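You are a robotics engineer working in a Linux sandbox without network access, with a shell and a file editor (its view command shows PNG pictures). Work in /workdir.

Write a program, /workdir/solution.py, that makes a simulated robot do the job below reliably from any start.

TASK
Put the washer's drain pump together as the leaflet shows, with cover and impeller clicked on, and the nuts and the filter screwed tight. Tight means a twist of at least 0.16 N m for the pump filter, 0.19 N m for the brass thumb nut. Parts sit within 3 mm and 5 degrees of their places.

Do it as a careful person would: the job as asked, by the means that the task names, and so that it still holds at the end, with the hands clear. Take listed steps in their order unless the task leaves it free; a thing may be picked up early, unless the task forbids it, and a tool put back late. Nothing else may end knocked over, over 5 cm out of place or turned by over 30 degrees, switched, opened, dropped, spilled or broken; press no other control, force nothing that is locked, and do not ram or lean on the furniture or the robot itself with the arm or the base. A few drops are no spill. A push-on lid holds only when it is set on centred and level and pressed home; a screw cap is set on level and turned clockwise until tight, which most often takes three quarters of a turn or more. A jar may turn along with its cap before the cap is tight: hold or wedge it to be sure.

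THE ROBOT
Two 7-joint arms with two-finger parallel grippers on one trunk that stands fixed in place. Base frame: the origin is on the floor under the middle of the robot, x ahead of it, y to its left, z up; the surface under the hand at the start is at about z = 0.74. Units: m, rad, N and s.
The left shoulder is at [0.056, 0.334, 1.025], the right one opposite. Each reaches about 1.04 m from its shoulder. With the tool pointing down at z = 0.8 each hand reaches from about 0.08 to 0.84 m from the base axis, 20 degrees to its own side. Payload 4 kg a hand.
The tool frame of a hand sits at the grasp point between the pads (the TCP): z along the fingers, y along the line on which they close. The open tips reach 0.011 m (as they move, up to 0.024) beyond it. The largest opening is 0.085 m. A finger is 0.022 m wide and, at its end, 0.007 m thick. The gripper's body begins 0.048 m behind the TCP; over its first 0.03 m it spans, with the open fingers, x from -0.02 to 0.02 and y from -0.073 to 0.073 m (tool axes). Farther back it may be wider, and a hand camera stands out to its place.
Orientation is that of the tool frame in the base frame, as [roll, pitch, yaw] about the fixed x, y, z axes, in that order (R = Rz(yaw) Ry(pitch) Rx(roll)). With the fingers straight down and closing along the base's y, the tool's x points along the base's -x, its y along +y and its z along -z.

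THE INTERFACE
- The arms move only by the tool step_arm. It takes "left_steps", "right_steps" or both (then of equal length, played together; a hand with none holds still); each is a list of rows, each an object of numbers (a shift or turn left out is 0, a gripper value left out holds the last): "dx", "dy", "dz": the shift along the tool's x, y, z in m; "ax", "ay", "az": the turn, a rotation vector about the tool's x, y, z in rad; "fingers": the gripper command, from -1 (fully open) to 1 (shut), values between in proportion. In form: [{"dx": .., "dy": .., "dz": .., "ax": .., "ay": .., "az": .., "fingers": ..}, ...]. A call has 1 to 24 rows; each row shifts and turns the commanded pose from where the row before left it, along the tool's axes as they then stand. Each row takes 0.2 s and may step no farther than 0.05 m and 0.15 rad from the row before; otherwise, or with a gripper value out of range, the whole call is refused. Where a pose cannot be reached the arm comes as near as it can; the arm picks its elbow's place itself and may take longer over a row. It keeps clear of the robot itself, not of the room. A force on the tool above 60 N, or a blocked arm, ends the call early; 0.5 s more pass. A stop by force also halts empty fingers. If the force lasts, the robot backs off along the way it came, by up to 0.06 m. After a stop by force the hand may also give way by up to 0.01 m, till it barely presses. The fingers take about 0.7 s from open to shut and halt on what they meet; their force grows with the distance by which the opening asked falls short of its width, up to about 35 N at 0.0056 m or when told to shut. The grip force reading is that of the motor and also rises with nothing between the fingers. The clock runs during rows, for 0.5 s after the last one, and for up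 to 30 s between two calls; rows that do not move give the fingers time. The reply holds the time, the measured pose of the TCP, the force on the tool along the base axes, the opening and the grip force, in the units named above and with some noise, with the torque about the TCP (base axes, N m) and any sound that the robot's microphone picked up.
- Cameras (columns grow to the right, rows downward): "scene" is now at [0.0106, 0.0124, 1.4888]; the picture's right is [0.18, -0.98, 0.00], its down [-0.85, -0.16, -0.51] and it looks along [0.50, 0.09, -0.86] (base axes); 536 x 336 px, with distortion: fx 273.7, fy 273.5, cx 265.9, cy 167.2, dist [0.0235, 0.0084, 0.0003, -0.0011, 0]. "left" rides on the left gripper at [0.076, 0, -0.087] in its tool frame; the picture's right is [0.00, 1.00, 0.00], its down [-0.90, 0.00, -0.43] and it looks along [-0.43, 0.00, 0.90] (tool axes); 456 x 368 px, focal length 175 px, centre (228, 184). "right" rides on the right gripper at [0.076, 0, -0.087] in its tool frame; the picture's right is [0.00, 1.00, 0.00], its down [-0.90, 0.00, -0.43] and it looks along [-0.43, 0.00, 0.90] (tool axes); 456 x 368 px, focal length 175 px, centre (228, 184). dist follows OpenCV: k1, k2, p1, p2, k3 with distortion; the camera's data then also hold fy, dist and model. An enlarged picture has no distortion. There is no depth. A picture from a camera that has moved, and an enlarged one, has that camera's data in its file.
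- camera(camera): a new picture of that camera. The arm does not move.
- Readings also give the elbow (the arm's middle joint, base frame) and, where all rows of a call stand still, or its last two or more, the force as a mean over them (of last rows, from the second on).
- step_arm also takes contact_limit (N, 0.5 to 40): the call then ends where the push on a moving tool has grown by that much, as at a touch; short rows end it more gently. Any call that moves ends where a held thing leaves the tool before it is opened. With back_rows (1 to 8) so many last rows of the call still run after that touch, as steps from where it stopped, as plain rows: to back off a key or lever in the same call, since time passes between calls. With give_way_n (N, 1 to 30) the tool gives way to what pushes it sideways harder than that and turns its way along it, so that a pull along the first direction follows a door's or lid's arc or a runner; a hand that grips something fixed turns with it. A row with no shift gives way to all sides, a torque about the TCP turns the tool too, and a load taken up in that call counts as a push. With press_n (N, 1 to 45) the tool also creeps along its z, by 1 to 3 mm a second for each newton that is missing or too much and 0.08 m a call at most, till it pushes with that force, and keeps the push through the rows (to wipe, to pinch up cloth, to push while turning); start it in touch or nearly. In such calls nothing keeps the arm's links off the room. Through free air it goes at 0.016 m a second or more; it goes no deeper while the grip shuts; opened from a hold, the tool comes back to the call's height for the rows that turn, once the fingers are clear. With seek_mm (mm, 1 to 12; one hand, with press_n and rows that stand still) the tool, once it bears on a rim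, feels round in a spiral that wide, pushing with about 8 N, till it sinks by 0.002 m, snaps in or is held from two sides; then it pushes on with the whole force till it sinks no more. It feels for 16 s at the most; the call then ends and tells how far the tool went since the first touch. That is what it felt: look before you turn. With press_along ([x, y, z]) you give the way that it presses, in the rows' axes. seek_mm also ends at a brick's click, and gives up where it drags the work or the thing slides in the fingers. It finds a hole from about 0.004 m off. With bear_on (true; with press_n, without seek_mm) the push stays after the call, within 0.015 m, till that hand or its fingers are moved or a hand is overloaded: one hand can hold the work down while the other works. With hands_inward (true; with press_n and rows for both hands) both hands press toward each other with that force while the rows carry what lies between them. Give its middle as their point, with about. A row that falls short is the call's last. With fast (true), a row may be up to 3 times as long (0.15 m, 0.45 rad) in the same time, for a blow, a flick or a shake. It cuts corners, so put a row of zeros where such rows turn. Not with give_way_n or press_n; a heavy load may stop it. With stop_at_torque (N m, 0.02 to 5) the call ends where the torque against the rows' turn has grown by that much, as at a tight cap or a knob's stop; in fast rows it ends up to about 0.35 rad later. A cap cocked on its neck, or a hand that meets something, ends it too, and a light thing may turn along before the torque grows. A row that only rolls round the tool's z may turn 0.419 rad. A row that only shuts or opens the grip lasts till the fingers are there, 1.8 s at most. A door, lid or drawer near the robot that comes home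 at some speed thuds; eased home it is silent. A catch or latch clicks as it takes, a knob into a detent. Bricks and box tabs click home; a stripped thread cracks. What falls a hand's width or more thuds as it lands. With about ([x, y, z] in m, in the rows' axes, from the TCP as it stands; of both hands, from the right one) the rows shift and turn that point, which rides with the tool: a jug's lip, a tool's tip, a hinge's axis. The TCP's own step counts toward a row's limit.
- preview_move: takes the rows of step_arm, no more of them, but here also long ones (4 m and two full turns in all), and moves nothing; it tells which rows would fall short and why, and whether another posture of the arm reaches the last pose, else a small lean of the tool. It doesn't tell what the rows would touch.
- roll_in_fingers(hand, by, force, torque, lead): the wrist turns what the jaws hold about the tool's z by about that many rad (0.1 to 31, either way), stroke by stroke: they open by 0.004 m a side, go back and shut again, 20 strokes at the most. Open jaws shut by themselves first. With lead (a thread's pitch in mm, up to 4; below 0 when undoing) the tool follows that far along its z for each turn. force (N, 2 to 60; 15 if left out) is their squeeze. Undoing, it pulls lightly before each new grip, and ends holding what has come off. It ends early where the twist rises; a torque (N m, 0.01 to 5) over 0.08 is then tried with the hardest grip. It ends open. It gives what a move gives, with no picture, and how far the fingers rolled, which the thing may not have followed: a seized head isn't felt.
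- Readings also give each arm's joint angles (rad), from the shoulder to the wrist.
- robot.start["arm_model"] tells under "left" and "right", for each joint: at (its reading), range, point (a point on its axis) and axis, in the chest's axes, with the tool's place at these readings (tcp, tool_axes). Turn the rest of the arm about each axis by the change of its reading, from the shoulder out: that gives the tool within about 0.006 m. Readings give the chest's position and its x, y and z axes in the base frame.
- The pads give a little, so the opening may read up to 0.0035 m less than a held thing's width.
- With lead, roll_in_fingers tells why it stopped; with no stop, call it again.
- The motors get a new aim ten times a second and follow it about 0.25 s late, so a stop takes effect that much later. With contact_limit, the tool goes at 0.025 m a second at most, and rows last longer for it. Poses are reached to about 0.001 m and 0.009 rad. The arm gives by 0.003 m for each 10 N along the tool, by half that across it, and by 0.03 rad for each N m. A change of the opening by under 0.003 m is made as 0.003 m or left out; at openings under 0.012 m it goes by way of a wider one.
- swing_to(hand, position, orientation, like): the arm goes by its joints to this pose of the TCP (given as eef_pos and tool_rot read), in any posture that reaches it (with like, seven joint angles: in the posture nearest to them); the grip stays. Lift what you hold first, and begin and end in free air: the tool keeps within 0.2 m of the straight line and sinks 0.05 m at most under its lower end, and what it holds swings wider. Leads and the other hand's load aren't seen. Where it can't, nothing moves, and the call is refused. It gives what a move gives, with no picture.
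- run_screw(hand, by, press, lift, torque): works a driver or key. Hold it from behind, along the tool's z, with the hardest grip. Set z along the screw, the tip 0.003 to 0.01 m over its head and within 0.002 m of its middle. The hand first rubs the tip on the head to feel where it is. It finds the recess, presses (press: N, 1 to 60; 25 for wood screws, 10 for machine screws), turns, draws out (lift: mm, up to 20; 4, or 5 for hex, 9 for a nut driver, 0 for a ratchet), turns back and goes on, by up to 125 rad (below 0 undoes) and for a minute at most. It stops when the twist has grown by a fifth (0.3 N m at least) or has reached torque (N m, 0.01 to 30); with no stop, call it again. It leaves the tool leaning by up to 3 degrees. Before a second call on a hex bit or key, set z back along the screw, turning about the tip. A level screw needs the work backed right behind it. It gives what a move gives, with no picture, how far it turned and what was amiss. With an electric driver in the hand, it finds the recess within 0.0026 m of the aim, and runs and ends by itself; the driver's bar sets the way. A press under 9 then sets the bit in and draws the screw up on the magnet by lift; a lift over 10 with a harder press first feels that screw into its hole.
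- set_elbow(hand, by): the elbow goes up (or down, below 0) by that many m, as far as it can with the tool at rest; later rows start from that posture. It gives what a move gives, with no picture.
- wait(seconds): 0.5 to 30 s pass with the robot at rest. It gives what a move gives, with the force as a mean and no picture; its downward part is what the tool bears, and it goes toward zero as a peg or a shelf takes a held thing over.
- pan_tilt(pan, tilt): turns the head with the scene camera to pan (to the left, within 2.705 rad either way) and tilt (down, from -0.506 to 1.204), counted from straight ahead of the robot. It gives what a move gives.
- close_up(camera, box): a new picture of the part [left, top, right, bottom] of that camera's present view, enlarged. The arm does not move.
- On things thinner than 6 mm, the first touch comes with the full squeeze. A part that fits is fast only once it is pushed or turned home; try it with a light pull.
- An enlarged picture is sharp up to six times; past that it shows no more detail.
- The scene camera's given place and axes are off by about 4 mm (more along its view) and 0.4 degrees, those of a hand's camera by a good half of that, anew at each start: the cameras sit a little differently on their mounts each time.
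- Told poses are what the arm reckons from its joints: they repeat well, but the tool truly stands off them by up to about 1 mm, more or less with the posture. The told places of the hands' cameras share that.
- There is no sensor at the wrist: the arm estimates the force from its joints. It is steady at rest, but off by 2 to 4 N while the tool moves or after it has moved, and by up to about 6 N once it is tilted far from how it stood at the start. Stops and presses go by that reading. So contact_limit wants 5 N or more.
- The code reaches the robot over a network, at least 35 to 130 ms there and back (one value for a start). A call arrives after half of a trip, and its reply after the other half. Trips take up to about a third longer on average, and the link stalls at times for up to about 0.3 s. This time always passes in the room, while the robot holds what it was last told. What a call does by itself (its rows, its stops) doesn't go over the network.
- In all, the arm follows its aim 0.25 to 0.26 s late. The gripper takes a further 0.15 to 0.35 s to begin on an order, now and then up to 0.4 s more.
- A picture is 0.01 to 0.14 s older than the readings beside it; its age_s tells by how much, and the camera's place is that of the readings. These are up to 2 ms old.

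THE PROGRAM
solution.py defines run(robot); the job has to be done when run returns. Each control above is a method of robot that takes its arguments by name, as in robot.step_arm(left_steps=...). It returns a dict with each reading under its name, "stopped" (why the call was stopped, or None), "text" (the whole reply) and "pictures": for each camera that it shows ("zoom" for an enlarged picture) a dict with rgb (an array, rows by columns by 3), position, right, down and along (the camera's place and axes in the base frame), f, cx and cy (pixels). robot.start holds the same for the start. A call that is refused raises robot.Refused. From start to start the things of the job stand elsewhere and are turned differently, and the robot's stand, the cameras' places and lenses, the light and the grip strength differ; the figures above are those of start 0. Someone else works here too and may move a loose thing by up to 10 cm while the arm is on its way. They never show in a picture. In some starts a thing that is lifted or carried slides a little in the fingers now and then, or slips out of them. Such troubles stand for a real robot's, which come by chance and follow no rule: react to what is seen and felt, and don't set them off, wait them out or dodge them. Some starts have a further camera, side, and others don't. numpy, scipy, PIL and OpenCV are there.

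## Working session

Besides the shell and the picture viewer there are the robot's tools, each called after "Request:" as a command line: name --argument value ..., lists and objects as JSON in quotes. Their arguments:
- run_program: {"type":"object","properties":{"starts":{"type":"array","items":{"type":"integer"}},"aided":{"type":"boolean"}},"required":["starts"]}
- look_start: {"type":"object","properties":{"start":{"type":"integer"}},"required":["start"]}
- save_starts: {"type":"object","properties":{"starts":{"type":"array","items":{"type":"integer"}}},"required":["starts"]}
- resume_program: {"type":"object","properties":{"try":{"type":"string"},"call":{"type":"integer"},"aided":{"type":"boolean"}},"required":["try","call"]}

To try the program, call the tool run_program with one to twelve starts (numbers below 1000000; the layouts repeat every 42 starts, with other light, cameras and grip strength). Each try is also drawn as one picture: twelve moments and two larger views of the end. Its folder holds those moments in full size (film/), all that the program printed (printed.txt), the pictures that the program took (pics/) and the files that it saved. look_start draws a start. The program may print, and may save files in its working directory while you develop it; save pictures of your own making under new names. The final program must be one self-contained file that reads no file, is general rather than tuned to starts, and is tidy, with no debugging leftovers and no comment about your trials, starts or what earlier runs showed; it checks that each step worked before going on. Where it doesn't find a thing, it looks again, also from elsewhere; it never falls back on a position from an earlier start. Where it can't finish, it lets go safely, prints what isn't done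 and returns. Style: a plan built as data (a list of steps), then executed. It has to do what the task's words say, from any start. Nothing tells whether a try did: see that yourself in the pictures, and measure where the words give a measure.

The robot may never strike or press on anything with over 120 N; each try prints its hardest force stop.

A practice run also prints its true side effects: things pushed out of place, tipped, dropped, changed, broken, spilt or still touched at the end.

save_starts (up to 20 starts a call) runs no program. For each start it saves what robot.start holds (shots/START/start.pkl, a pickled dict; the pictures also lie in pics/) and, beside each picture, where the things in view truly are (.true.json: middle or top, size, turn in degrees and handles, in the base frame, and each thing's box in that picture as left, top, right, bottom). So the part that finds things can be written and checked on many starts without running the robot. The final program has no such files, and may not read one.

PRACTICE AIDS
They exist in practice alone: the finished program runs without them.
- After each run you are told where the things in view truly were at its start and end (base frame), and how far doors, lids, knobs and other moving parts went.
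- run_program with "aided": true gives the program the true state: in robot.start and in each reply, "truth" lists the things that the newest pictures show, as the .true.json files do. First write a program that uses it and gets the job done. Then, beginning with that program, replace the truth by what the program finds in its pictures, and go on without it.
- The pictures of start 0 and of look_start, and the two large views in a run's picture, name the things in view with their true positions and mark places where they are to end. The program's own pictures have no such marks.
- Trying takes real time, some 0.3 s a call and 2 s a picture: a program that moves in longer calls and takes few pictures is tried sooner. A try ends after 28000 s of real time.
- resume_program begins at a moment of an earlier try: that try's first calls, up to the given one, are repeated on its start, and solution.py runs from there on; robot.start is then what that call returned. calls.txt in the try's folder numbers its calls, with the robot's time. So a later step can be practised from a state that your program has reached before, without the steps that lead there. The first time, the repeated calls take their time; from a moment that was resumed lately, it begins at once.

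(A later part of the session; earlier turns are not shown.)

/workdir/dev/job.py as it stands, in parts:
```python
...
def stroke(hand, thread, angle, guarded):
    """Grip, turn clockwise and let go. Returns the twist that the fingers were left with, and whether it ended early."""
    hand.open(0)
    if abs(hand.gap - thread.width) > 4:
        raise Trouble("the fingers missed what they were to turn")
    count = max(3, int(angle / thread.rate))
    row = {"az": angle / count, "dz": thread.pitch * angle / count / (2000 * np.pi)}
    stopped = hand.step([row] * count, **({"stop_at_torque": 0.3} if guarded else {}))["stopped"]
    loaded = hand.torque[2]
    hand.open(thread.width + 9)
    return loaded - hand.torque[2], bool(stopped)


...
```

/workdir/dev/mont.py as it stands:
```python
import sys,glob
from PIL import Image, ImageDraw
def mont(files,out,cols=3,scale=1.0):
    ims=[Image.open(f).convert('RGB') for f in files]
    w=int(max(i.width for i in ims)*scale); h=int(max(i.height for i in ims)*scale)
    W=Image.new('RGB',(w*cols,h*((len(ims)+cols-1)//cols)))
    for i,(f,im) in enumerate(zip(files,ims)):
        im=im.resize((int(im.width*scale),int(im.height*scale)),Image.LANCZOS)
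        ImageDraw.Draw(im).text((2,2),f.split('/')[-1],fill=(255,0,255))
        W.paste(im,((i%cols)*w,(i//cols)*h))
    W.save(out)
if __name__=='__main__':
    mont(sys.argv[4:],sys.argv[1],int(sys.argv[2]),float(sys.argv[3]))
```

```bash
cd /workdir; python3 dev/mont.py /tmp/m.png 3 0.75 runs/026_start0/fit021_rotor.jpg runs/026_start0/fit023_rotor.jpg runs/026_start5/fit021_rotor.jpg runs/026_start5/fit027_rotor.jpg runs/026_start7/$(cd runs/026_start7; ls fit*_rotor.jpg | tail -2 | head -1) runs/026_start8/$(cd runs/026_start8; ls fit*_rotor.jpg | tail -2 | head -1); grep -h "  aim " runs/019_*/log.txt runs/026_*/log.txt | sort -s -k2,3 | cut -c8-120
```

```text
brass thumb nut true-prior [-1.   0.2  0.7] tilt 0 vs 0 true-fit [-1.5 -1.2  0.5] tilt 0 vs 0
brass thumb nut true-prior [-0.8  0.8  0.1] tilt 1 vs 0 true-fit [-0.5 -0.8 -1. ] tilt 1 vs 0
brass thumb nut true-prior [-0.9 -1.  -0.4] tilt 0 vs 0 true-fit [ 1.  -1.2 -1.2] tilt 0 vs 0
brass thumb nut true-prior [ 0.  -1.  -0.8] tilt 1 vs 1 true-fit [ 0.  -1.3 -1.1] tilt 1 vs 1
brass thumb nut true-prior [ 0.1 -0.2  0.2] tilt 0 vs 0 true-fit [-0.1  0.  -0.4] tilt 0 vs 0
brass thumb nut true-prior [-0.1  0.1  0.1] tilt 0 vs 0 true-fit [-0.4 -0.8 -0.2] tilt 0 vs 0
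brass thumb nut true-prior [-2.6  0.   0.6] tilt 0 vs 0 true-fit [-2.2  0.3  0.2] tilt 0 vs 0
brass thumb nut true-prior [-0.7 -0.7  0.4] tilt 0 vs 0 true-fit [-0.3 -1.2  0.5] tilt 0 vs 0
brass thumb nut true-prior [-1.4 -0.6  0.5] tilt 0 vs 0 true-fit [-1.5  0.2  0.4] tilt 0 vs 0
brass thumb nut true-prior [-1.9  0.3 -0.3] tilt 0 vs 1 true-fit [-1.2 -1.1 -0.5] tilt 0 vs 1
brass thumb nut true-prior [-0.7 -1.4 -0.5] tilt 0 vs 0 true-fit [-1.1 -1.3 -0.7] tilt 0 vs 0
brass thumb nut true-prior [-1.2 -0.3  1.3] tilt 0 vs 0 true-fit [-2.5  0.9  0.4] tilt 0 vs 0
brass thumb nut true-prior [ 0.2  0.7 -0.1] tilt 0 vs 0 true-fit [ 0.5 -1.2 -0.4] tilt 0 vs 0
brass thumb nut true-prior [-0.6 -0.9 -0.5] tilt 0 vs 0 true-fit [-0.1 -0.5 -0.2] tilt 0 vs 0
brass thumb nut true-prior [-0.   0.8 -0.1] tilt 0 vs 0 true-fit [-0.3  0.7  0.3] tilt 0 vs 0
brass thumb nut true-prior [-1.1 -0.5 -0.1] tilt 0 vs 0 true-fit [-1.   0.1  0.4] tilt 0 vs 0
brass thumb nut true-prior [0.  0.1 0.6] tilt 0 vs 0 true-fit [-0.6 -0.2  0.8] tilt 0 vs 0
brass thumb nut true-prior [-1.5  0.1 -0.4] tilt 1 vs 0 true-fit [-1.3  0.4 -0.4] tilt 1 vs 0
brass thumb nut true-prior [-1.2  0.6 -0.3] tilt 0 vs 0 true-fit [-1.3  0.5  0.5] tilt 0 vs 0
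coil cover true-prior [-2.2  0.1  0.1] tilt 0 vs 0 true-fit [-1.7  0.2  0.3] tilt 0 vs 0
coil cover true-prior [ 0.6 -0.4 -1.7] tilt 0 vs 0 true-fit [-0.4 -0.5 -1.3] tilt 0 vs 0
coil cover true-prior [-0.9  0.7 -0.3] tilt 0 vs 0 true-fit [-0.4 -0.  -0.1] tilt 0 vs 0
coil cover true-prior [-1.   1.3 -0.2] tilt 0 vs 0 true-fit [-1.2  1.5 -0.4] tilt 0 vs 0
coil cover true-prior [-0.9 -0.8  0.3] tilt 0 vs 0 true-fit [-0.9 -0.6 -0. ] tilt 0 vs 0
coil cover true-prior [-1.9  0.4  0.5] tilt 0 vs 0 true-fit [-1.2 -0.1 -0.2] tilt 0 vs 0
coil cover true-prior [-0.9  0.2  0. ] tilt 0 vs 0 true-fit [-1.1 -0.1  0.4] tilt 0 vs 0
coil cover true-prior [-1.4  1.  -0.7] tilt 0 vs 0 true-fit [-1.1  0.2 -0.7] tilt 0 vs 0
coil cover true-prior [-1.3  0.9  1.2] tilt 0 vs 0 true-fit [-1.2  0.8  0.2] tilt 0 vs 0
coil cover true-prior [-1.5 -0.5  0.1] tilt 0 vs 0 true-fit [-1.2 -0.3 -0.4] tilt 0 vs 0
impeller true-prior [ 0.1 -0.   0.1] tilt 0 vs 0 true-fit [-1.1  0.7 -0.2] tilt 0 vs 0
impeller true-prior [-1.1 -1.1 -1.4] tilt 0 vs 0 true-fit [-0.1 -1.6 -1.4] tilt 0 vs 0
impeller true-prior [-0.2 -2.3 -1.7] tilt 0 vs 0 true-fit [ 0.  -2.1 -1.9] tilt 0 vs 0
impeller true-prior [-0.3  1.  -1.2] tilt 0 vs 0 true-fit [-1.5  0.8 -0.3] tilt 0 vs 0
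impeller true-prior [-0.2  0.3 -0.7] tilt 0 vs 0 true-fit [-0.8  1.2 -1.1] tilt 0 vs 0
impeller true-prior [-0.1 -0.4  0.1] tilt 0 vs 0 true-fit [-0.4 -1.7 -0. ] tilt 0 vs 0
impeller true-prior [-0.9 -0.6  0.5] tilt 0 vs 0 true-fit [-1.1 -0.1 -0.2] tilt 0 vs 0
impeller true-prior [-0.   0.8 -0.2] tilt 0 vs 0 true-fit [-0.3  0.2 -0.5] tilt 0 vs 0
impeller true-prior [ 1.  -0.   0.1] tilt 0 vs 0 true-fit [0.2 0.5 0.6] tilt 0 vs 0
impeller true-prior [ 1.3 -0.5 -0.5] tilt 0 vs 0 true-fit [-0.  -1.  -0.9] tilt 0 vs 0
magnet rotor true-prior [-1.   0.5  0.6] tilt 0 vs 0 true-fit [-1.1  0.6  0.8] tilt 0 vs 1
magnet rotor true-prior [ 0.8 -0.8 -1. ] tilt 0 vs 0 true-fit [ 1.3 -0.2 -2. ] tilt 0 vs 0
magnet rotor true-prior [ 0.7 -0.3 -0.8] tilt 0 vs 0 true-fit [ 0.1 -0.5 -0.5] tilt 0 vs 0
magnet rotor true-prior [ 0.   0.2 -0.5] tilt 0 vs 0 true-fit [ 0.4  0.6 -0.7] tilt 0 vs 0
magnet rotor true-prior [ 0.2 -0.7  0.3] tilt 0 vs 0 true-fit [-7.6 -0.5 -0.5] tilt 0 vs 0
magnet rotor true-prior [-7.6 -0.9 -0.5] tilt 1 vs 0 true-fit [-14.7  -1.    3.2] tilt 1 vs 0
magnet rotor true-prior [-15.   -1.5   3.3] tilt 1 vs 0 true-fit [-20.   -1.2   3.1] tilt 1 vs 0
magnet rotor true-prior [-20.1  -0.7   0.3] tilt 1 vs 1 true-fit [-20.1  -0.7   0.3] tilt 1 vs 1
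magnet rotor true-prior [-0.2  0.2 -0.6] tilt 0 vs 0 true-fit [-0.9 -0.8  1.5] tilt 0 vs 0
magnet rotor true-prior [-1.3  0.6 -0.3] tilt 0 vs 0 true-fit [-8.5  0.5  5.6] tilt 0 vs 0
magnet rotor true-prior [-8.2 -0.2  5.9] tilt 1 vs 0 true-fit [-13.   -0.3   2.3] tilt 1 vs 0
magnet rotor true-prior [-12.5  -0.1   2.1] tilt 1 vs 0 true-fit [-6.6 -0.1  7.4] tilt 1 vs 0
magnet rotor true-prior [-9.7 -0.1  1.2] tilt 10 vs 2 true-fit [-11.6   0.2   6.2] tilt 10 vs 2
magnet rotor true-prior [-11.7   0.4   6.3] tilt 11 vs 0 true-fit [-11.    0.3   5.4] tilt 11 vs 0
magnet rotor true-prior [-9.   0.   4.8] tilt 2 vs 1 true-fit [-3.4 -0.5  7.7] tilt 2 vs 1
magnet rotor true-prior [-3.3 -0.9  8.3] tilt 2 vs 0 true-fit [ 0.3 -1.4  0.5] tilt 2 vs 1
magnet rotor true-prior [ 0.4 -1.8 -0.8] tilt 2 vs 0 true-fit [ 1.8 -1.  -3.9] tilt 2 vs 0
magnet rotor true-prior [-1.1  0.5  0.1] tilt 0 vs 0 true-fit [-0.8  0.5  0.3] tilt 0 vs 0
magnet rotor true-prior [-0.2  0.4 -0.5] tilt 0 vs 0 true-fit [-0.8  0.8  0.3] tilt 0 vs 0
magnet rotor true-prior [ 0.  -0.6  0. ] tilt 0 vs 0 true-fit [ 0.5 -0.8 -0.3] tilt 0 vs 0
pump filter true-prior [-3.2  0.4  1.4] tilt 1 vs 0 true-fit [-0.6  0.5  1.2] tilt 1 vs 1
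pump filter true-prior [-0.6  0.5  1.8] tilt 0 vs 0 true-fit [-0.6  0.   1.4] tilt 0 vs 0
pump filter true-prior [-2.6  0.5  0.7] tilt 1 vs 1 true-fit [-1.7 -0.1  1. ] tilt 1 vs 2
pump filter true-prior [-0.8 -0.6  1.4] tilt 0 vs 0 true-fit [-1.  -0.2  1.3] tilt 0 vs 1
pump filter true-prior [-0.8  0.5  1.3] tilt 0 vs 0 true-fit [-1.3  0.5  1.2] tilt 0 vs 0
pump filter true-prior [ 0.1 -0.9 -0.2] tilt 1 vs 1 true-fit [ 0.3 -0.3 -0.2] tilt 1 vs 2
pump filter true-prior [-1.1  1.9  0.1] tilt 1 vs 0 true-fit [-0.3  1.4  0.6] tilt 1 vs 1
pump filter true-prior [-1.9  1.9 -0.1] tilt 1 vs 0 true-fit [-0.9  1.2  0.7] tilt 1 vs 1
pump filter true-prior [-0.1  0.2  1.3] tilt 0 vs 0 true-fit [-0.3  1.2  0.9] tilt 0 vs 0
pump filter true-prior [ 0.5  0.  -0. ] tilt 1 vs 0 true-fit [0.6 0.3 1.6] tilt 1 vs 0
pump filter true-prior [-1.3  0.7  0.9] tilt 0 vs 0 true-fit [-1.   0.1  1. ] tilt 0 vs 2
pump housing true-prior [-0.8 -0.3  0.4] tilt 0 vs 0 true-fit [-0.7 -0.1  0.8] tilt 0 vs 0
pump housing true-prior [-1.3 -0.5  1.1] tilt 0 vs 0 true-fit [-1.1 -0.5  0.8] tilt 0 vs 0
pump housing true-prior [-0.5 -0.6  0.2] tilt 0 vs 0 true-fit [-0.4 -0.7  0.3] tilt 0 vs 0
pump housing true-prior [0.5 0.9 0.2] tilt 0 vs 0 true-fit [-0.1  0.5  0.9] tilt 0 vs 1
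pump housing true-prior [ 1.8  1.6 -1.6] tilt 8 vs 3 true-fit [ 0.4  1.8 -5.2] tilt 8 vs 3
pump housing true-prior [ 0.2  0.9 -5.1] tilt 6 vs 0 true-fit [ 0.3  1.2 -4.9] tilt 6 vs 0
pump housing true-prior [-0.3  0.9 -0.1] tilt 0 vs 0 true-fit [-0.7  1.1  0.3] tilt 0 vs 0
pump housing true-prior [-6.4  1.  -1.7] tilt 10 vs 1 true-fit [-6.4  1.  -1.7] tilt 10 vs 1
pump housing true-prior [1.5 0.3 0.2] tilt 0 vs 0 true-fit [0.1 1.1 0.7] tilt 0 vs 1
pump housing true-prior [-1.3  0.9  0.3] tilt 0 vs 0 true-fit [-8.4  0.5  0.8] tilt 0 vs 0
pump housing true-prior [-8.4 -0.   0.9] tilt 0 vs 0 true-fit [-7.6 -0.3 -0.3] tilt 0 vs 0
pump housing true-prior [-0.4 -1.  -0.1] tilt 0 vs 0 true-fit [-0.6 -0.7  0.8] tilt 0 vs 0
pump housing true-prior [0.5 0.6 0.6] tilt 0 vs 0 true-fit [-0.1  0.5  0.1] tilt 0 vs 0
pump housing true-prior [-1.3 -0.2  0.2] tilt 0 vs 0 true-fit [-1.1  0.9 -5.1] tilt 0 vs 0
seal ring true-prior [-0.1 -0.1 -0.1] tilt 0 vs 0 true-fit [-1.4 -1.4  0.9] tilt 0 vs 0
seal ring true-prior [ 1.2 -0.2 -0.8] tilt 0 vs 0 true-fit [-0.6 -0.3  0.4] tilt 0 vs 0
seal ring true-prior [ 1.3  0.5 -0.7] tilt 0 vs 0 true-fit [-1.3  0.4  1.4] tilt 0 vs 0
seal ring true-prior [-1.5 -0.3  1.4] tilt 0 vs 0 true-fit [-1.9 -0.1  2. ] tilt 0 vs 0
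seal ring true-prior [-1.2  1.5 -1.3] tilt 0 vs 0 true-fit [-1.   1.  -0.4] tilt 0 vs 0
seal ring true-prior [ 1.2  0.1 -1.4] tilt 0 vs 0 true-fit [ 0.5 -1.3  0.1] tilt 0 vs 0
seal ring true-prior [ 0.9  0.3 -0.8] tilt 0 vs 0 true-fit [-2.1 -1.3 -0.6] tilt 0 vs 0
seal ring true-prior [-2.3 -1.1 -0.1] tilt 0 vs 0 true-fit [-1.5 -1.6  0.2] tilt 0 vs 0
seal ring true-prior [ 0.4  0.4 -0.6] tilt 0 vs 0 true-fit [ 0.7 -1.4 -2.1] tilt 0 vs 0
seal ring true-prior [ 0.3 -0.2 -1. ] tilt 1 vs 0 true-fit [1.6 0.  0.2] tilt 1 vs 0
seal ring true-prior [-0.   0.2 -1.4] tilt 0 vs 0 true-fit [-1.4  0.6 -0.4] tilt 0 vs 0
shaft guide true-prior [-1.  -0.   0.7] tilt 0 vs 0 true-fit [-0.7 -0.4  0.4] tilt 0 vs 0
shaft guide true-prior [ 1.  -0.2 -0.5] tilt 0 vs 0 true-fit [ 0.3 -0.1 -1.1] tilt 0 vs 0
shaft guide true-prior [-0.5  1.4 -0.5] tilt 0 vs 0 true-fit [-1.4  1.8  0.6] tilt 0 vs 0
shaft guide true-prior [-1.1 -0.2  0.4] tilt 0 vs 0 true-fit [-0.7 -0.3  0.1] tilt 0 vs 0
shaft guide true-prior [-1.3  0.9  0.5] tilt 0 vs 0 true-fit [-1.3  1.   0.4] tilt 0 vs 0
shaft guide true-prior [-1.2  0.4 -0.4] tilt 0 vs 0 true-fit [-1.2 -1.  -1.3] tilt 0 vs 0
shaft guide true-prior [-0.8  0.5  0.4] tilt 0 vs 0 true-fit [-0.4  0.2  0.2] tilt 0 vs 0
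shaft guide true-prior [-0.7 -0.3  0.4] tilt 0 vs 0 true-fit [-1.   0.1  0.7] tilt 0 vs 0
shaft guide true-prior [-0.4 -1.  -0.6] tilt 0 vs 0 true-fit [-0.3 -1.3 -0.6] tilt 0 vs 0
```

View /tmp/m.png

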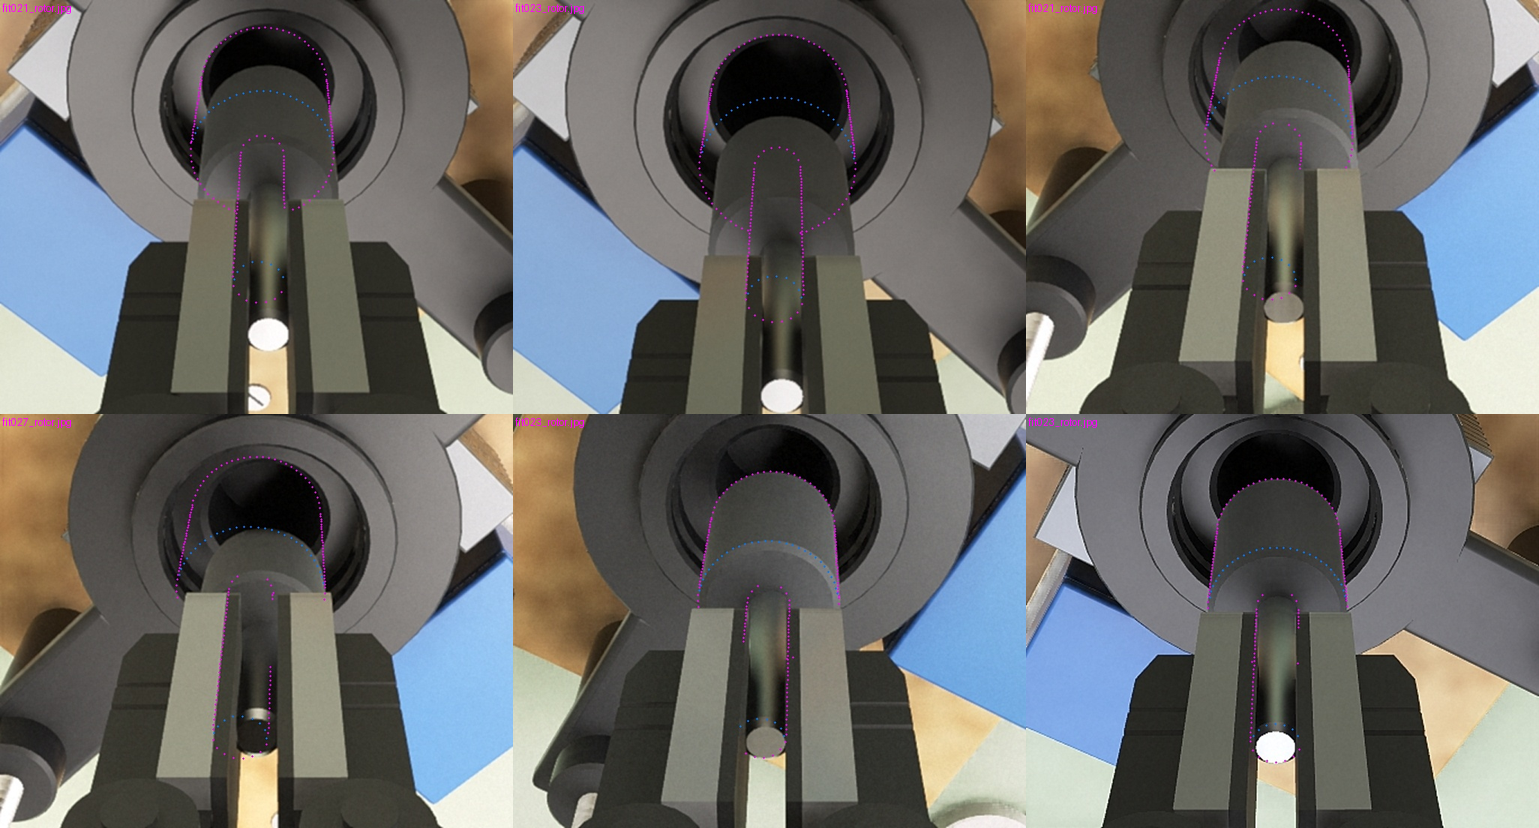

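```bash
cd /workdir/runs; grep -B9 -A1 "met something" 026_start3/log.txt | cut -c1-250 | head -40; echo ------; grep -B14 "not seen on its seat" 026_start3/log.txt | cut -c1-200 | tail -8;  echo ------; grep -h "inspect" 026_*/log.txt | sort -s -k2,4 | awk '{$1="";printf "%s;", $0}' | cut -c1-2500; echo; grep -h "lower" 026_*/log.txt | awk '{$1="";printf "%s;", $0}'
```

```text
   fit64 housing share 0.65 at [600.7  21.9  70.7] rot [ 0.2 -0.1  0.1] moved [0.4 0.1 0.8] [ 0.1 -0.2 -0.1]
   inspect pump housing 0.5 [0.4 0.8]
STATE done5 after call 217
#219 t252 step_ r n1  p[600.1  21.7 175.4] h0 f[ 0.7 -0.3  1.3] tz0.020 g38.4/0 
#220 t256 step_ r n17  p[676.3 -17.7  46.9] h-75 f[-0.4 -1.6 -0.9] tz-0.010 g38.4/0 
   fit65 nut share 0.83 at [673.5  -9.6   0.1] rot [-0.  0. -0.] moved [-0.5 -0.1 -0.2] [-0.  0.  0.]
#222 t258 step_ r n1  p[676.6 -17.2  47.5] h-75 f[-0.2 -1.3 -0.6] tz0.040 g38.4/0 
#223 t258 step_ r n1  p[675.4 -17.3  47.6] h-75 f[ 0.2 -1.2 -0.6] tz0.120 g38.4/0 
#224 t260 step_ r n5 {'contact_limit': 8} p[677.5 -17.8  29.8] h-75 f[ 2.6 -1.2  3.7] tz0.130 g38.1/0 
>> Once more, as the fingers met something beside the brass thumb nut.
#225 t261 step_ l n1  p[380.2 430.1 259.8] h0 f[ 1.6 -1.4  1.6] tz-0.150 g28.0/0 
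--
   fit68 filter share 0.89 at [ 424.8 -255.4   18.8] rot [-22.7  76.6  27.5] moved [ 0.3 -2.7 -0.6] [-0. -0.  3.]
#249 t289 step_ l n7  p[380.2 430.3 259.5] h0 f[ 1.3 -1.   2. ] tz0.000 g85.1/0 
#251 t291 step_ r n1  p[ 400.1 -220.5  219.8] h-0 f[-0.6 -0.6  0.1] tz-0.210 g39.2/0 
#252 t296 step_ r n18  p[676.7 -20.7  45.5] h-75 f[ 0.5 -0.3  0.1] tz0.060 g39.2/0 
   fit69 nut share 0.87 at [673.5 -10.    0. ] rot [-0.  0. -0.] moved [-0.3  0.5 -0.3] [-0.  0.  0.]
#254 t297 step_ r n1  p[676.8 -21.6  46.1] h-75 f[ 1.2 -0.5  0.1] tz0.130 g39.2/0 
#255 t298 step_ r n1  p[676.9 -21.5  43.8] h-75 f[ 0.8 -0.7  0.4] tz0.220 g39.2/0 
#256 t298 step_ r n1  p[677.2 -22.3  43.5] h-75 f[ 0.6 -1.1  1. ] tz0.230 g39.2/0 
#257 t300 step_ r n5 {'contact_limit': 8} p[677.8 -22.4  28.2] h-75 f[ 2.1 -0.8  2.6] tz0.230 g38.7/0 
>> Once more, as the fingers met something beside the brass thumb nut.
#258 t301 step_ l n1  p[380.5 430.  260.6] h0 f[ 0.8 -0.4  1.6] tz-0.040 g85.1/0 
------
   aim shaft guide true-prior [-1.3  0.9  0.5] tilt 0 vs 0 true-fit [-1.3  1.   0.4] tilt 0 vs 0
#128 t145 step_ r n1  p[600.   20.6 121.7] h30 f[-1.5 -0.1  0.8] tz0.180 g16.3/31 
#129 t148 step_ r n12 {'contact_limit': 8} p[600.5  20.9  88.7] h30 f[-1.8  0.4  3.4] tz0.090 g16.3/30 
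   lower True [ 0.4  0.2 -0.4]
#130 t149 step_ r n1  p[600.   21.8  88.4] h30 f[-1.7  0.9  3.3] tz0.010 g25.3/0 
#131 t150 step_ r n1  p[600.5  21.6 117.3] h30 f[-0.2 -0.2 -0.4] tz0.110 g25.3/0 
   fit46 guide share 0.48 at [600.3  21.4  57.4] rot [-0.6  0.7  0. ] moved [0.5 0.3 3.4] [-0.6  0.7  0.1]
>> Once more, as the shaft guide is not seen on its seat.
------
 brass thumb nut 6.7 [-0.6 0.6]; brass thumb nut -0.2 [ 0.8 -0.5]; brass thumb nut 1.5 [ 2. -1.3]; brass thumb nut 7.6 [2.1 0. ]; brass thumb nut -1.0 [ 0. -0.5]; brass thumb nut 1.2 [ 0.7 -1.1]; brass thumb nut 6.9 [ 0.2 -0.3]; brass thumb nut -0.6 [ 0.1 -0.1]; brass thumb nut 0.2 [-1.3 1.1]; brass thumb nut 5.9 [-0.6 -0.4]; brass thumb nut 0.8 [0.1 0.2]; brass thumb nut 0.7 [0.7 0.2]; brass thumb nut 7.0 [0.3 0.5]; brass thumb nut -0.5 [-0.1 0.4]; brass thumb nut 1.0 [0.6 0.7]; brass thumb nut 5.2 [-0.4 -0.6]; brass thumb nut 1.5 [0.4 0.2]; brass thumb nut 0.3 [ 0.2 -0.2]; brass thumb nut 7.2 [1.3 0.4]; brass thumb nut -1.0 [0.7 0.4]; brass thumb nut 0.2 [0.7 0.3]; brass thumb nut 7.6 [1.2 0.3]; brass thumb nut -1.1 [ 0.2 -0.3]; brass thumb nut 0.6 [ 0.3 -0.1]; brass thumb nut 7.0 [1.4 1.6]; brass thumb nut -0.2 [ 0.1 -0.7]; brass thumb nut 0.6 [-0. -0.6]; coil cover 1.5 [-0.4 0.3]; coil cover 1.5 [ 0.5 -0.1]; coil cover 1.6 [ 0.5 -0.4]; coil cover 1.7 [-0.4 0.4]; coil cover 1.8 [0.9 0.2]; coil cover 2.2 [-0.5 0.5]; impeller -0.8 [ 3.3 -0.7]; impeller 0.8 [-0.5 0.6]; impeller 1.3 [-0.3 -0.8]; impeller 1.4 [0.1 1.2]; impeller 1.6 [ 0.4 -0.6]; magnet rotor -2.0 [-1.5 -0.3]; magnet rotor 0.3 [-0.3 -0.1]; magnet rotor 0.5 [-0.5 0.4]; magnet rotor 2.3 [ 1.1 -0.7]; magnet rotor 3.3 [ 0.7 -0.1]; pump filter -1.1 [0.6 0.8]; pump filter -1.4 [ 0.7 -0.3]; pump filter 0.3 [1.3 1.7]; pump filter 0.3 [ 1.4 -0.8]; pump filter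 0.4 [ 0.2 -0.3]; pump filter 2.3 [ 1.4 -0.6]; pump filter 6.2 [-0.1 -0.7]; pump filter 9.5 [-0.1 -0.5]; pump filter 9.6 [1.5 0. ]; pump housing 0.2 [1. 0.7]; pump housing 0.5 [0.4 0.8]; pump housing 0.6 [ 0.4 -0.4]; pump housing 0.7 [-0. -0.6]; pump housing 1.1 [ 2.2 -1.1]; seal ring -0.2 [0.3 1. ]; seal ring -0.3 [0.1 0.2]; seal ring 0.1 [ 0.4 -0.4]; seal ring 0.3 [-0.5 0.7]; seal ring 0.6 [ 0.5 -0.3]; seal ring 4.3 [-0.7 2.5]; shaft guide 1.1 [-0.7 -0.1]; shaft guide 1.8 [-0.4 0.4]; shaft guide 1.9 [-0.4 0.4]; shaft guide 3.3 [ 0.7 -0.1];

 True [ 0.3 -0.6 -0. ]; False [-5.7 2.9 37.2]; True [ 0.3 -0.1 -0.1]; True [ 0.2 -0.1 2. ]; True [ 0.4 0.2 -0.4]; True [ 0.3 -0.3 -0.7]; True [ 0.6 -0.1 -1.4]; True [0.6 0.8 0.1]; True [ 0.2 -0.5 0.7]; True [1. 0.6 1.1]; True [1.2 1.6 1. ]; True [ 0. -0.1 0.3]; False [ 5.6 -4.7 26.7]; False [ 6.3 -5.4 4.7]; True [-2.1 2.2 -3.9]; True [ 0.2 0.2 -0.9]; True [ 3.1 3.2 -1.1]; True [-0.3 0.5 -2.2]; True [ 1.5 -5.9 -0.9]; True [-0.2 0.2 -0. ]; True [ -5.9 -10.5 -9.1]; True [ 0.3 -0.1 0.4]; True [0.5 0.1 0.2]; True [-1.4 -0.6 -0.7]; True [ 0.3 0.5 -0.6]; True [-0.4 0. -1.9]; True [ 1.8 -1.1 1.3]; True [-0.4 0.3 0.4]; True [-0.1 0.6 0.9]; True [ 0.8 0.5 -0.4]; True [ 0.2 0.1 -0. ]; True [ 0.6 0.2 -0. ]; True [ 0.4 -0.5 -0.6]; True [ 0.4 0.6 -2.1]; True [ 0.4 -0.3 -0.2]; True [0.5 0. 0.1]; True [ 0.2 -0.1 -0.2]; True [-0.4 -0.5 -1.3]; True [-0.2 -0.2 0.6]; True [ 0.1 -0.3 0.4]; True [0.2 0.1 0.2]; True [-0.1 -0.6 -0.3]; True [-0.3 -0.1 -2.1]; True [ 0.1 -0.3 -2.2]; True [-0.2 -0.1 0.8]; True [-1.2 2.2 1.7]; True [-0.3 0.2 1.1];
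```

```bash
cd /workdir/runs; for s in 3 7 8; do echo == $s; tail -32 026_start$s/log.txt | cut -c1-150 | grep -v "^STATE" | sed 's/step_ //; s/stop_at_torque/sat/' | head -27; done; cat ../dev/off.py
```

```text
== 3
#811 t1195 l n1  p[599.4  19.4 178.6] h-131 f[ 0.  -1.6  1.2] tz0.190 g12.0/31 
#812 t1196 l n3  p[599.3  19.5 178.5] h-136 f[-1.1  0.7  1.5] tz0.090 g12.0/31 
#813 t1198 l n1  p[599.1  19.  178.7] h-136 f[ 1.  -1.4  0.5] tz0.070 g20.8/0 
#814 t1199 l n1  p[599.1  18.9 178.6] h-136 f[ 0.5 -0.9  0.8] tz0.150 g65.9/0 
#815 t1204 l n23  p[599.4  18.5 178.4] h44 f[ 0.5 -1.2  0.9] tz-0.010 g65.9/0 
#816 t1205 l n1  p[599.1  19.2 178.6] h44 f[ 0.5 -1.5  1. ] tz0.030 g65.9/0 
#817 t1206 l n1  p[598.9  19.3 178.6] h44 f[-0.2 -1.1  1.1] tz0.090 g12.0/31 
#818 t1212 l n24 {'sat': 0.3} p[600.3  21.9 177.1] h-94 f[-1.2  2.   2.5] tz0.190 g12.0/31 
#819 t1213 l n1  p[599.4  20.  175.9] h-94 f[-1.1 -1.6  1.5] tz0.120 g20.8/0 
#820 t1214 l n1  p[599.4  20.  176.1] h-94 f[-1.1 -1.5  1.5] tz0.120 g20.8/0 
#821 t1215 l n1  p[599.7  18.8 177.2] h-94 f[-1.2 -1.2  1. ] tz0.020 g20.8/0 
#822 t1216 l n1  p[599.8  19.5 176.9] h-94 f[ 1.2 -1.2  2.2] tz0.090 g12.0/31 
#823 t1218 l n8 {'sat': 0.3} p[599.3  19.9 176.4] h-139 f[ 0.1 -0.2  1. ] tz-0.140 g12.0/31 stopped in row 8 (left hand): the torque 
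#824 t1220 l n1  p[599.3  19.9 176.4] h-138 f[-0.3 -1.2  1.2] tz0.130 g20.8/0 
#825 t1221 l n1  p[599.3  19.9 176.5] h-138 f[-0.3 -1.1  1.2] tz0.130 g66.4/0 
#826 t1227 l n23  p[599.6  20.2 176.3] h42 f[-0.8 -1.9  1.6] tz0.180 g66.4/0 
#827 t1229 l n1  p[599.6  20.1 176.3] h42 f[-0.8 -1.9  1.6] tz0.180 g66.4/0 
#828 t1230 l n1  p[599.6  18.9 176.3] h42 f[-0.8 -0.8  1.3] tz0.130 g66.4/0 
#829 t1231 l n1  p[599.2  19.7 176.7] h42 f[-2.3  1.   1.7] tz-0.010 g12.0/30 
#830 t1232 l n3  p[599.1  19.8 176.7] h37 f[-1.5  0.6  1.8] tz0.310 g12.0/31 
#831 t1234 l n1  p[599.2  19.2 176.5] h36 f[ 0.5 -0.7  1.4] tz-0.030 g20.8/0 
#832 t1234 l n1  p[599.3  19.2 177. ] h36 f[ 0.5 -0.6  1.4] tz-0.030 g20.8/0 
#833 t1236 l n1  p[599.   19.6 177. ] h36 f[-0.9  0.9  2.2] tz0.080 g12.0/31 
#834 t1237 l n3  p[598.8  19.8 176.9] h31 f[-1.4 -2.8  0.7] tz0.270 g12.0/31 
#835 t1238 l n1  p[598.8  19.8 177. ] h30 f[-1.  -2.7  0.9] tz0.030 g20.8/0 
#836 t1239 l n1  p[598.8  19.8 176.9] h30 f[-1.1 -2.7  1. ] tz0.030 g65.9/0 
#837 t1240 l n1  p[598.8  19.7 206.8] h30 f[-0.5 -2.6 -1.4] tz-0.030 g65.9/0 
== 7
#643 t968 r n1  p[649.9 -80.8 180.4] h48 f[-1.5 -3.2 -1.2] tz-0.080 g12.0/42 
#644 t975 r n24 {'sat': 0.3} p[650.2 -79.8 178.8] h-90 f[ 2.2 -0.3  1.8] tz0.120 g12.0/42 
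#645 t976 r n1  p[650.2 -79.8 178.7] h-90 f[-1.3 -0.4 -0.6] tz0.110 g20.8/0 
#646 t978 r n1  p[650.2 -79.8 178.7] h-90 f[-1.3 -0.5 -0.5] tz0.110 g65.6/0 
#647 t982 r n20  p[649.2 -80.3 177.7] h48 f[-0.5  0.3 -0.1] tz0.000 g65.6/0 right hand out of reach, approached as far as the arm can: row 19 (r
#648 t983 r n6  p[649.6 -82.  176.2] h48 f[-1.9  0.6 -0.4] tz-0.050 g65.6/0 right hand out of reach, approached as far as the arm can: row 1 (ro
#649 t984 r n6  p[649.2 -83.4 176.5] h48 f[-1.3  0.2 -0.2] tz-0.020 g65.6/0 right hand out of reach, approached as far as the arm can: row 1 (ro
#650 t985 r n1  p[648.4 -82.5 176.9] h48 f[-2.   2.   0.4] tz-0.030 g12.0/42 
#651 t991 r n24 {'sat': 0.3} p[650.1 -77.7 175.4] h-89 f[ 3.1 10.8  1.5] tz0.130 g12.0/42 
#652 t992 r n1  p[650.2 -77.7 175.4] h-89 f[-1.3  0.   0.3] tz0.050 g20.8/0 
#653 t994 r n1  p[650.2 -77.7 175.4] h-89 f[-1.5  0.   0.4] tz0.050 g66.0/0 
#654 t998 r n23  p[649.6 -79.5 175.7] h48 f[-3.5 -0.2  0. ] tz0.000 g66.0/0 right hand out of reach, approached as far as the arm can: row 18 (r
#655 t999 r n6  p[649.4 -79.9 175. ] h48 f[-2.3 -1.2 -0.3] tz-0.070 g66.0/0 right hand out of reach, approached as far as the arm can: row 1 (ro
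#656 t1000 r n6  p[649.4 -79.9 175.2] h48 f[-2.3 -1.2 -0.3] tz-0.060 g66.0/0 right hand out of reach, approached as far as the arm can: row 1 (r
#657 t1002 r n1  p[649.9 -80.5 175.5] h48 f[-1.6 -1.4 -0.7] tz-0.010 g12.0/41 
#658 t1005 r n24 {'sat': 0.3} p[649.8 -80.1 174.8] h-17 f[-0.5 -0.3 -0.5] tz-0.250 g12.0/42 stopped in row 12 (right hand): the torqu
#659 t1006 r n1  p[649.8 -80.1 174.8] h-16 f[-0.2 -0.6 -0.5] tz-0.020 g20.8/0 
#660 t1007 r n1  p[650.1 -79.2 176.8] h-16 f[-0.3 -0.4 -1.5] tz-0.050 g20.8/0 
#661 t1008 r n1  p[649.9 -80.  176.8] h-16 f[-2.4 -2.8 -0.1] tz-0.220 g12.0/42 
#662 t1009 r n3  p[649.9 -79.9 176.8] h-21 f[-2.2 -4.1  0.2] tz0.190 g12.0/41 
#663 t1010 r n1  p[649.9 -79.3 176.9] h-22 f[-1.2 -2.3  0.3] tz-0.010 g20.8/0 
#664 t1011 r n1  p[649.9 -79.3 177. ] h-22 f[-1.2 -2.3  0.2] tz-0.020 g20.8/0 
#665 t1012 r n1  p[649.5 -79.9 176.8] h-21 f[-2.7 -4.2 -0.2] tz0.050 g12.0/42 
#666 t1014 r n3  p[649.5 -79.8 176.7] h-26 f[-2.4 -3.9  0.9] tz0.280 g12.0/42 
#667 t1015 r n1  p[649.9 -78.7 176.8] h-27 f[-1.6 -1.7  0.3] tz-0.060 g20.8/0 
#668 t1016 r n1  p[649.6 -79.5 176.9] h-27 f[-1.4 -1.   0. ] tz-0.080 g66.4/0 
#669 t1017 r n1  p[649.4 -79.7 207.4] h-27 f[-0.1 -0.6 -0.9] tz0.010 g66.4/0 
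== 8
#623 t948 l n1  p[599.6  68.5 178.3] h-103 f[-1.9 -1.1  2.4] tz-0.010 g20.7/0 
#624 t948 l n1  p[600.6  69.5 176.7] h-103 f[-0.7 -1.5  1.7] tz-0.040 g20.7/0 
#625 t949 l n1  p[600.7  69.3 178.9] h-103 f[ 0.2 -0.6  1.6] tz-0.050 g20.7/0 
#626 t951 l n1  p[600.   69.6 178.7] h-103 f[-1.3  1.2  1.5] tz-0.050 g12.0/33 
#627 t953 l n7 {'sat': 0.3} p[600.3  69.5 178.3] h-145 f[-0.1 -2.6  1.6] tz0.050 g12.0/33 
#628 t954 l n1  p[600.3  69.5 178.4] h-145 f[ 2.1 -3.5  2. ] tz0.030 g20.7/0 
#629 t956 l n1  p[600.3  69.5 178.2] h-145 f[ 1.8 -3.4  2.1] tz0.030 g65.5/0 
#630 t961 l n23  p[600.3  69.4 178.2] h35 f[-0.9 -2.2  0.4] tz0.100 g65.5/0 
#631 t962 l n1  p[600.3  69.6 178.3] h35 f[-1.3 -1.2  0.9] tz0.110 g12.0/33 
#632 t968 l n24 {'sat': 0.3} p[600.2  68.9 177.2] h-103 f[-2.3 -3.3  3. ] tz0.120 g12.0/32 
#633 t970 l n1  p[600.1  69.  177.1] h-103 f[0.8 0.6 0.6] tz0.080 g20.7/0 
#634 t970 l n1  p[601.2  69.8 175.8] h-103 f[ 1.6 -1.1  1.6] tz0.080 g20.7/0 
#635 t971 l n1  p[601.1  69.6 176. ] h-103 f[ 1.5 -1.   1.5] tz0.080 g20.7/0 
#636 t972 l n1  p[600.2  69.8 176.1] h-103 f[-3.2 -0.6  1.7] tz0.080 g12.0/33 
#637 t975 l n7 {'sat': 0.3} p[600.6  69.5 175.7] h-144 f[ 1.6 -1.5  2.2] tz-0.080 g12.0/33 stopped in row 7 (left hand): the torque g
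#638 t976 l n1  p[600.6  69.5 175.7] h-144 f[ 1.2 -1.4  2.2] tz0.090 g20.7/0 
#639 t978 l n1  p[600.6  69.5 175.8] h-144 f[ 1.5 -1.4  2.3] tz0.090 g66.3/0 
#640 t983 l n23  p[600.3  69.5 175.6] h36 f[ 0.4 -0.8  0.6] tz-0.010 g66.3/0 
#641 t984 l n1  p[600.5  69.6 175.4] h36 f[ 0.6 -3.5  1. ] tz-0.090 g12.0/33 
#642 t986 l n3  p[600.6  69.6 175.4] h32 f[-0.5 -1.5  1.4] tz0.510 g12.0/32 
#643 t987 l n1  p[600.6  69.7 175.3] h31 f[ 0.3 -1.8  2.3] tz0.080 g20.7/0 
#644 t988 l n1  p[600.5  69.6 176.3] h31 f[ 1.2 -1.8  2.9] tz0.040 g20.7/0 
#645 t989 l n1  p[601.6  70.1 176.6] h31 f[-0.4 -1.4  0.6] tz0.210 g12.3/33 
#646 t990 l n3  p[601.4  70.1 176.5] h27 f[ 0.3 -1.7  4.5] tz0.930 g14.1/33 
#647 t992 l n1  p[601.1  70.2 176.1] h25 f[ 1.4 -1.3  1.4] tz0.080 g20.7/0 
#648 t993 l n1  p[601.1  70.2 176.1] h25 f[ 1.3 -1.2  1.3] tz0.080 g66.9/0 
#649 t994 l n1  p[601.7  70.1 205.2] h25 f[ 0.  -0.7  1.2] tz0.040 g66.9/0 
import sys,pickle,json,glob,time
sys.path.insert(0,'/workdir/dev')
from meas import *
np.set_printoptions(precision=2,suppress=True,linewidth=170)
exec(open('/workdir/dev/shapes.py').read())
STARTS=[0,1,2,3,5,8,9,11,12,14,16,19]
def survey(s): return pickle.load(open(f'/workdir/runs/008_start{s}/survey.pkl','rb'))
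def truths(s):
    d={}
    for f in sorted(glob.glob(f'/workdir/shots/{s}/pics/*.true.json')):
        for t in json.load(open(f))['things']: d[(t['name'].split()[-1],tuple(t['centre']))]=t
    return [(k[0],t) for k,t in d.items()]
def toolpose(r,side): return frame(np.array(r[side+'_eef_pos'])*1000,Rotation.from_euler('xyz',r[side+'_tool_rot']).as_matrix())
exec(open('/workdir/dev/sight.py').read())
KINDS=dict(body=BODY,housing=HOUSING,filter=FILTER,cover=COVER,ring=RING,impeller=IMPELLER,guide=GUIDE,nut=NUT,rotor=ROTOR)
def calib(d,side):
    v=View(d['pic']); tool=toolpose(d['r'],side)
    g=np.arange(-7,7.1,0.7); sh=np.array([(a,b,c) for a in g for b in g for c in np.arange(-9,9.1,1.5)])@v.pose[:3,:3].T
    p=search(PADS,[tool],sh,v,0.8)
    p,share=fit(PADS,p,[v],v.pose,[3,3,4,.001,.001,.004],reach=1.0)
    return inv(v.told)@tool@inv(p)@v.told
def views(s):
    S=survey(s); out=[]
    for side in('left','right'):
        C=calib(S[side,0,2],side)
        for k in (1,0):
            for j in (0,1):
                d=S[side,k,j]; out.append(View(d['pic'],C,[(gripper(85),toolpose(d['r'],side))]))
    return out
def load(pattern,name,caller=None,least=0.6):
    out=[]
    for f in sorted(glob.glob(pattern)):
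        d=pickle.load(open(f,'rb'))
        if d['name']!=name or d['share']<least or (caller and caller not in d['caller']): continue
        c=d['cam']; pic=dict(position=c[:3,3]/1000,right=c[:3,0],down=c[:3,1],along=c[:3,2],f=d['f'],cx=d['centre'][0]+.5,cy=d['centre'][1]+.5,rgb=cv2.imdecode(d['png'],1))
        v=View(pic,covers=[(gripper(round(d['gap'])),d['tool'])]); v.known=[(KINDS[n].solids,p) for n,p in d['others']]; v.others=v.known+list(v.covers); v.d=d; v.file=f
        out.append(v)
    return out
```

```bash
cd /workdir/runs; grep -h "out of reach" 026_*/log.txt | cut -c1-420 | head -5;  grep -c "out of reach" 026_*/log.txt; grep -A200 "#258 t301" 026_start3/log.txt | grep -A14 "fit.* nut" | sed -n '1,200p' | grep -B6 -A12 -m1 "contact_limit" | cut -c1-170; cd ..; python3 dev/mont.py /tmp/m.png 4 0.55 runs/026_start3/fit065_nut.jpg runs/026_start3/fit069_nut.jpg runs/026_start3/fit046_guide.jpg $(grep -l . runs/026_start5/fit06[0-9]_*.jpg | tail -5)
```

```text
#633 t946 step_ r n23  p[649.8 -79.  182.7] h47 f[-1.   0.3  0.5] tz0.080 g65.6/0 right hand out of reach, approached as far as the arm can: row 19 (row 19: joint 7 at its end (1 is at the shoulder); short by 0.0 m and 0.105 rad)
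#634 t947 step_ r n2  p[649.7 -78.9 182.8] h47 f[-1.1 -1.9 -0.1] tz0.080 g65.6/0 right hand out of reach, approached as far as the arm can: row 1 (row 1: joint 7 at its end (1 is at the shoulder); short by 0.0 m and 0.122 rad)
#635 t948 step_ r n2  p[649.8 -79.  183. ] h47 f[-1.2 -1.9  0. ] tz0.050 g65.6/0 right hand out of reach, approached as far as the arm can: row 1 (row 1: joint 7 at its end (1 is at the shoulder); short by 0.0 m and 0.122 rad)
#640 t965 step_ r n20  p[649.3 -79.5 180.4] h48 f[-1.9  1.3 -0.9] tz-0.020 g66.4/0 right hand out of reach, approached as far as the arm can: row 18 (row 18: joint 7 at its end (1 is at the shoulder); short by 0.0 m and 0.07 rad)
#641 t966 step_ r n6  p[649.4 -79.4 180.4] h48 f[-2.   1.3 -0.9] tz-0.020 g66.4/0 right hand out of reach, approached as far as the arm can: row 1 (row 1: joint 7 at its end (1 is at the shoulder); short by 0.0 m and 0.122 rad)
026_start0/log.txt:0
026_start3/log.txt:0
026_start5/log.txt:0
026_start6/log.txt:0
026_start7/log.txt:12
026_start8/log.txt:0
#283 t330 step_ r n1  p[ 400.3 -220.9  220.6] h0 f[-0.5  0.2 -0.1] tz0.010 g38.7/0 
#284 t336 step_ r n18  p[676.  -20.2  44.5] h-75 f[-1.4  0.3  0.4] tz-0.030 g38.7/0 
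   fit73 nut share 0.86 at [673.4  -9.6  -0.1] rot [-0.  0. -0.] moved [-0.5  0.7 -0.3] [-0.  0.  0.]
#286 t337 step_ r n1  p[677.4 -22.3  43.7] h-75 f[-1.  -0.3  0.9] tz-0.030 g38.7/0 
#287 t338 step_ r n1  p[677.4 -22.3  43.6] h-75 f[-1.1 -0.6  0.8] tz-0.030 g38.7/0 
#288 t339 step_ r n1  p[676.1 -21.8  44.3] h-75 f[-0.1  0.3  0.5] tz0.170 g38.7/0 
#289 t340 step_ r n5 {'contact_limit': 8} p[678.1 -22.4  27.1] h-75 f[ 2.7 -0.9  3.4] tz0.140 g38.4/0 
#290 t341 step_ r n1  p[678.  -22.4  27.1] h-75 f[ 2.6 -0.8  3.4] tz0.140 g38.7/0 
#291 t342 step_ r n1  p[677.7 -22.4  26.8] h-75 f[ 3.4 -1.9  4.3] tz0.130 g38.7/0 
#292 t343 step_ r n1  p[676.6 -21.9  26.3] h-75 f[ 3.9 -1.8  4.2] tz0.190 g38.7/0 
#293 t344 step_ r n1  p[675.1 -20.1  26.1] h-75 f[ 1.5 -0.6  3.6] tz0.150 g24.3/30 
#294 t350 step_ r n24  p[552.4 -34.3 177.8] h21 f[-1.1  0.  -0.9] tz0.210 g24.3/31 
#295 t355 step_ r n21  p[445.4 -48.2  39.2] h105 f[-0.5 -0.2 -0.1] tz0.180 g24.3/31 
#296 t356 step_ r n5 {'contact_limit': 6} p[448.5 -49.   26.6] h105 f[-2.2  0.9  4.3] tz0.080 g24.3/31 
#297 t358 step_ r n1  p[448.4 -49.1  26.7] h105 f[-1.3  0.4  0.1] tz0.100 g38.4/0 
#298 t360 step_ r n4  p[449.3 -48.8 177.4] h105 f[-0.4  0.  -0.4] tz0.020 g38.4/0 
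#299 t366 step_ r n20  p[ 381.5 -429.8  260.4] h0 f[-1.3  0.3 -0.3] tz0.050 g38.4/0 
--
   fit74 nut share 0.85 at [451.2 -62.7   0.4] rot [ -0.  -0. 180.] moved [0.2 0.3 0.2] [0. 0. 0.]
```

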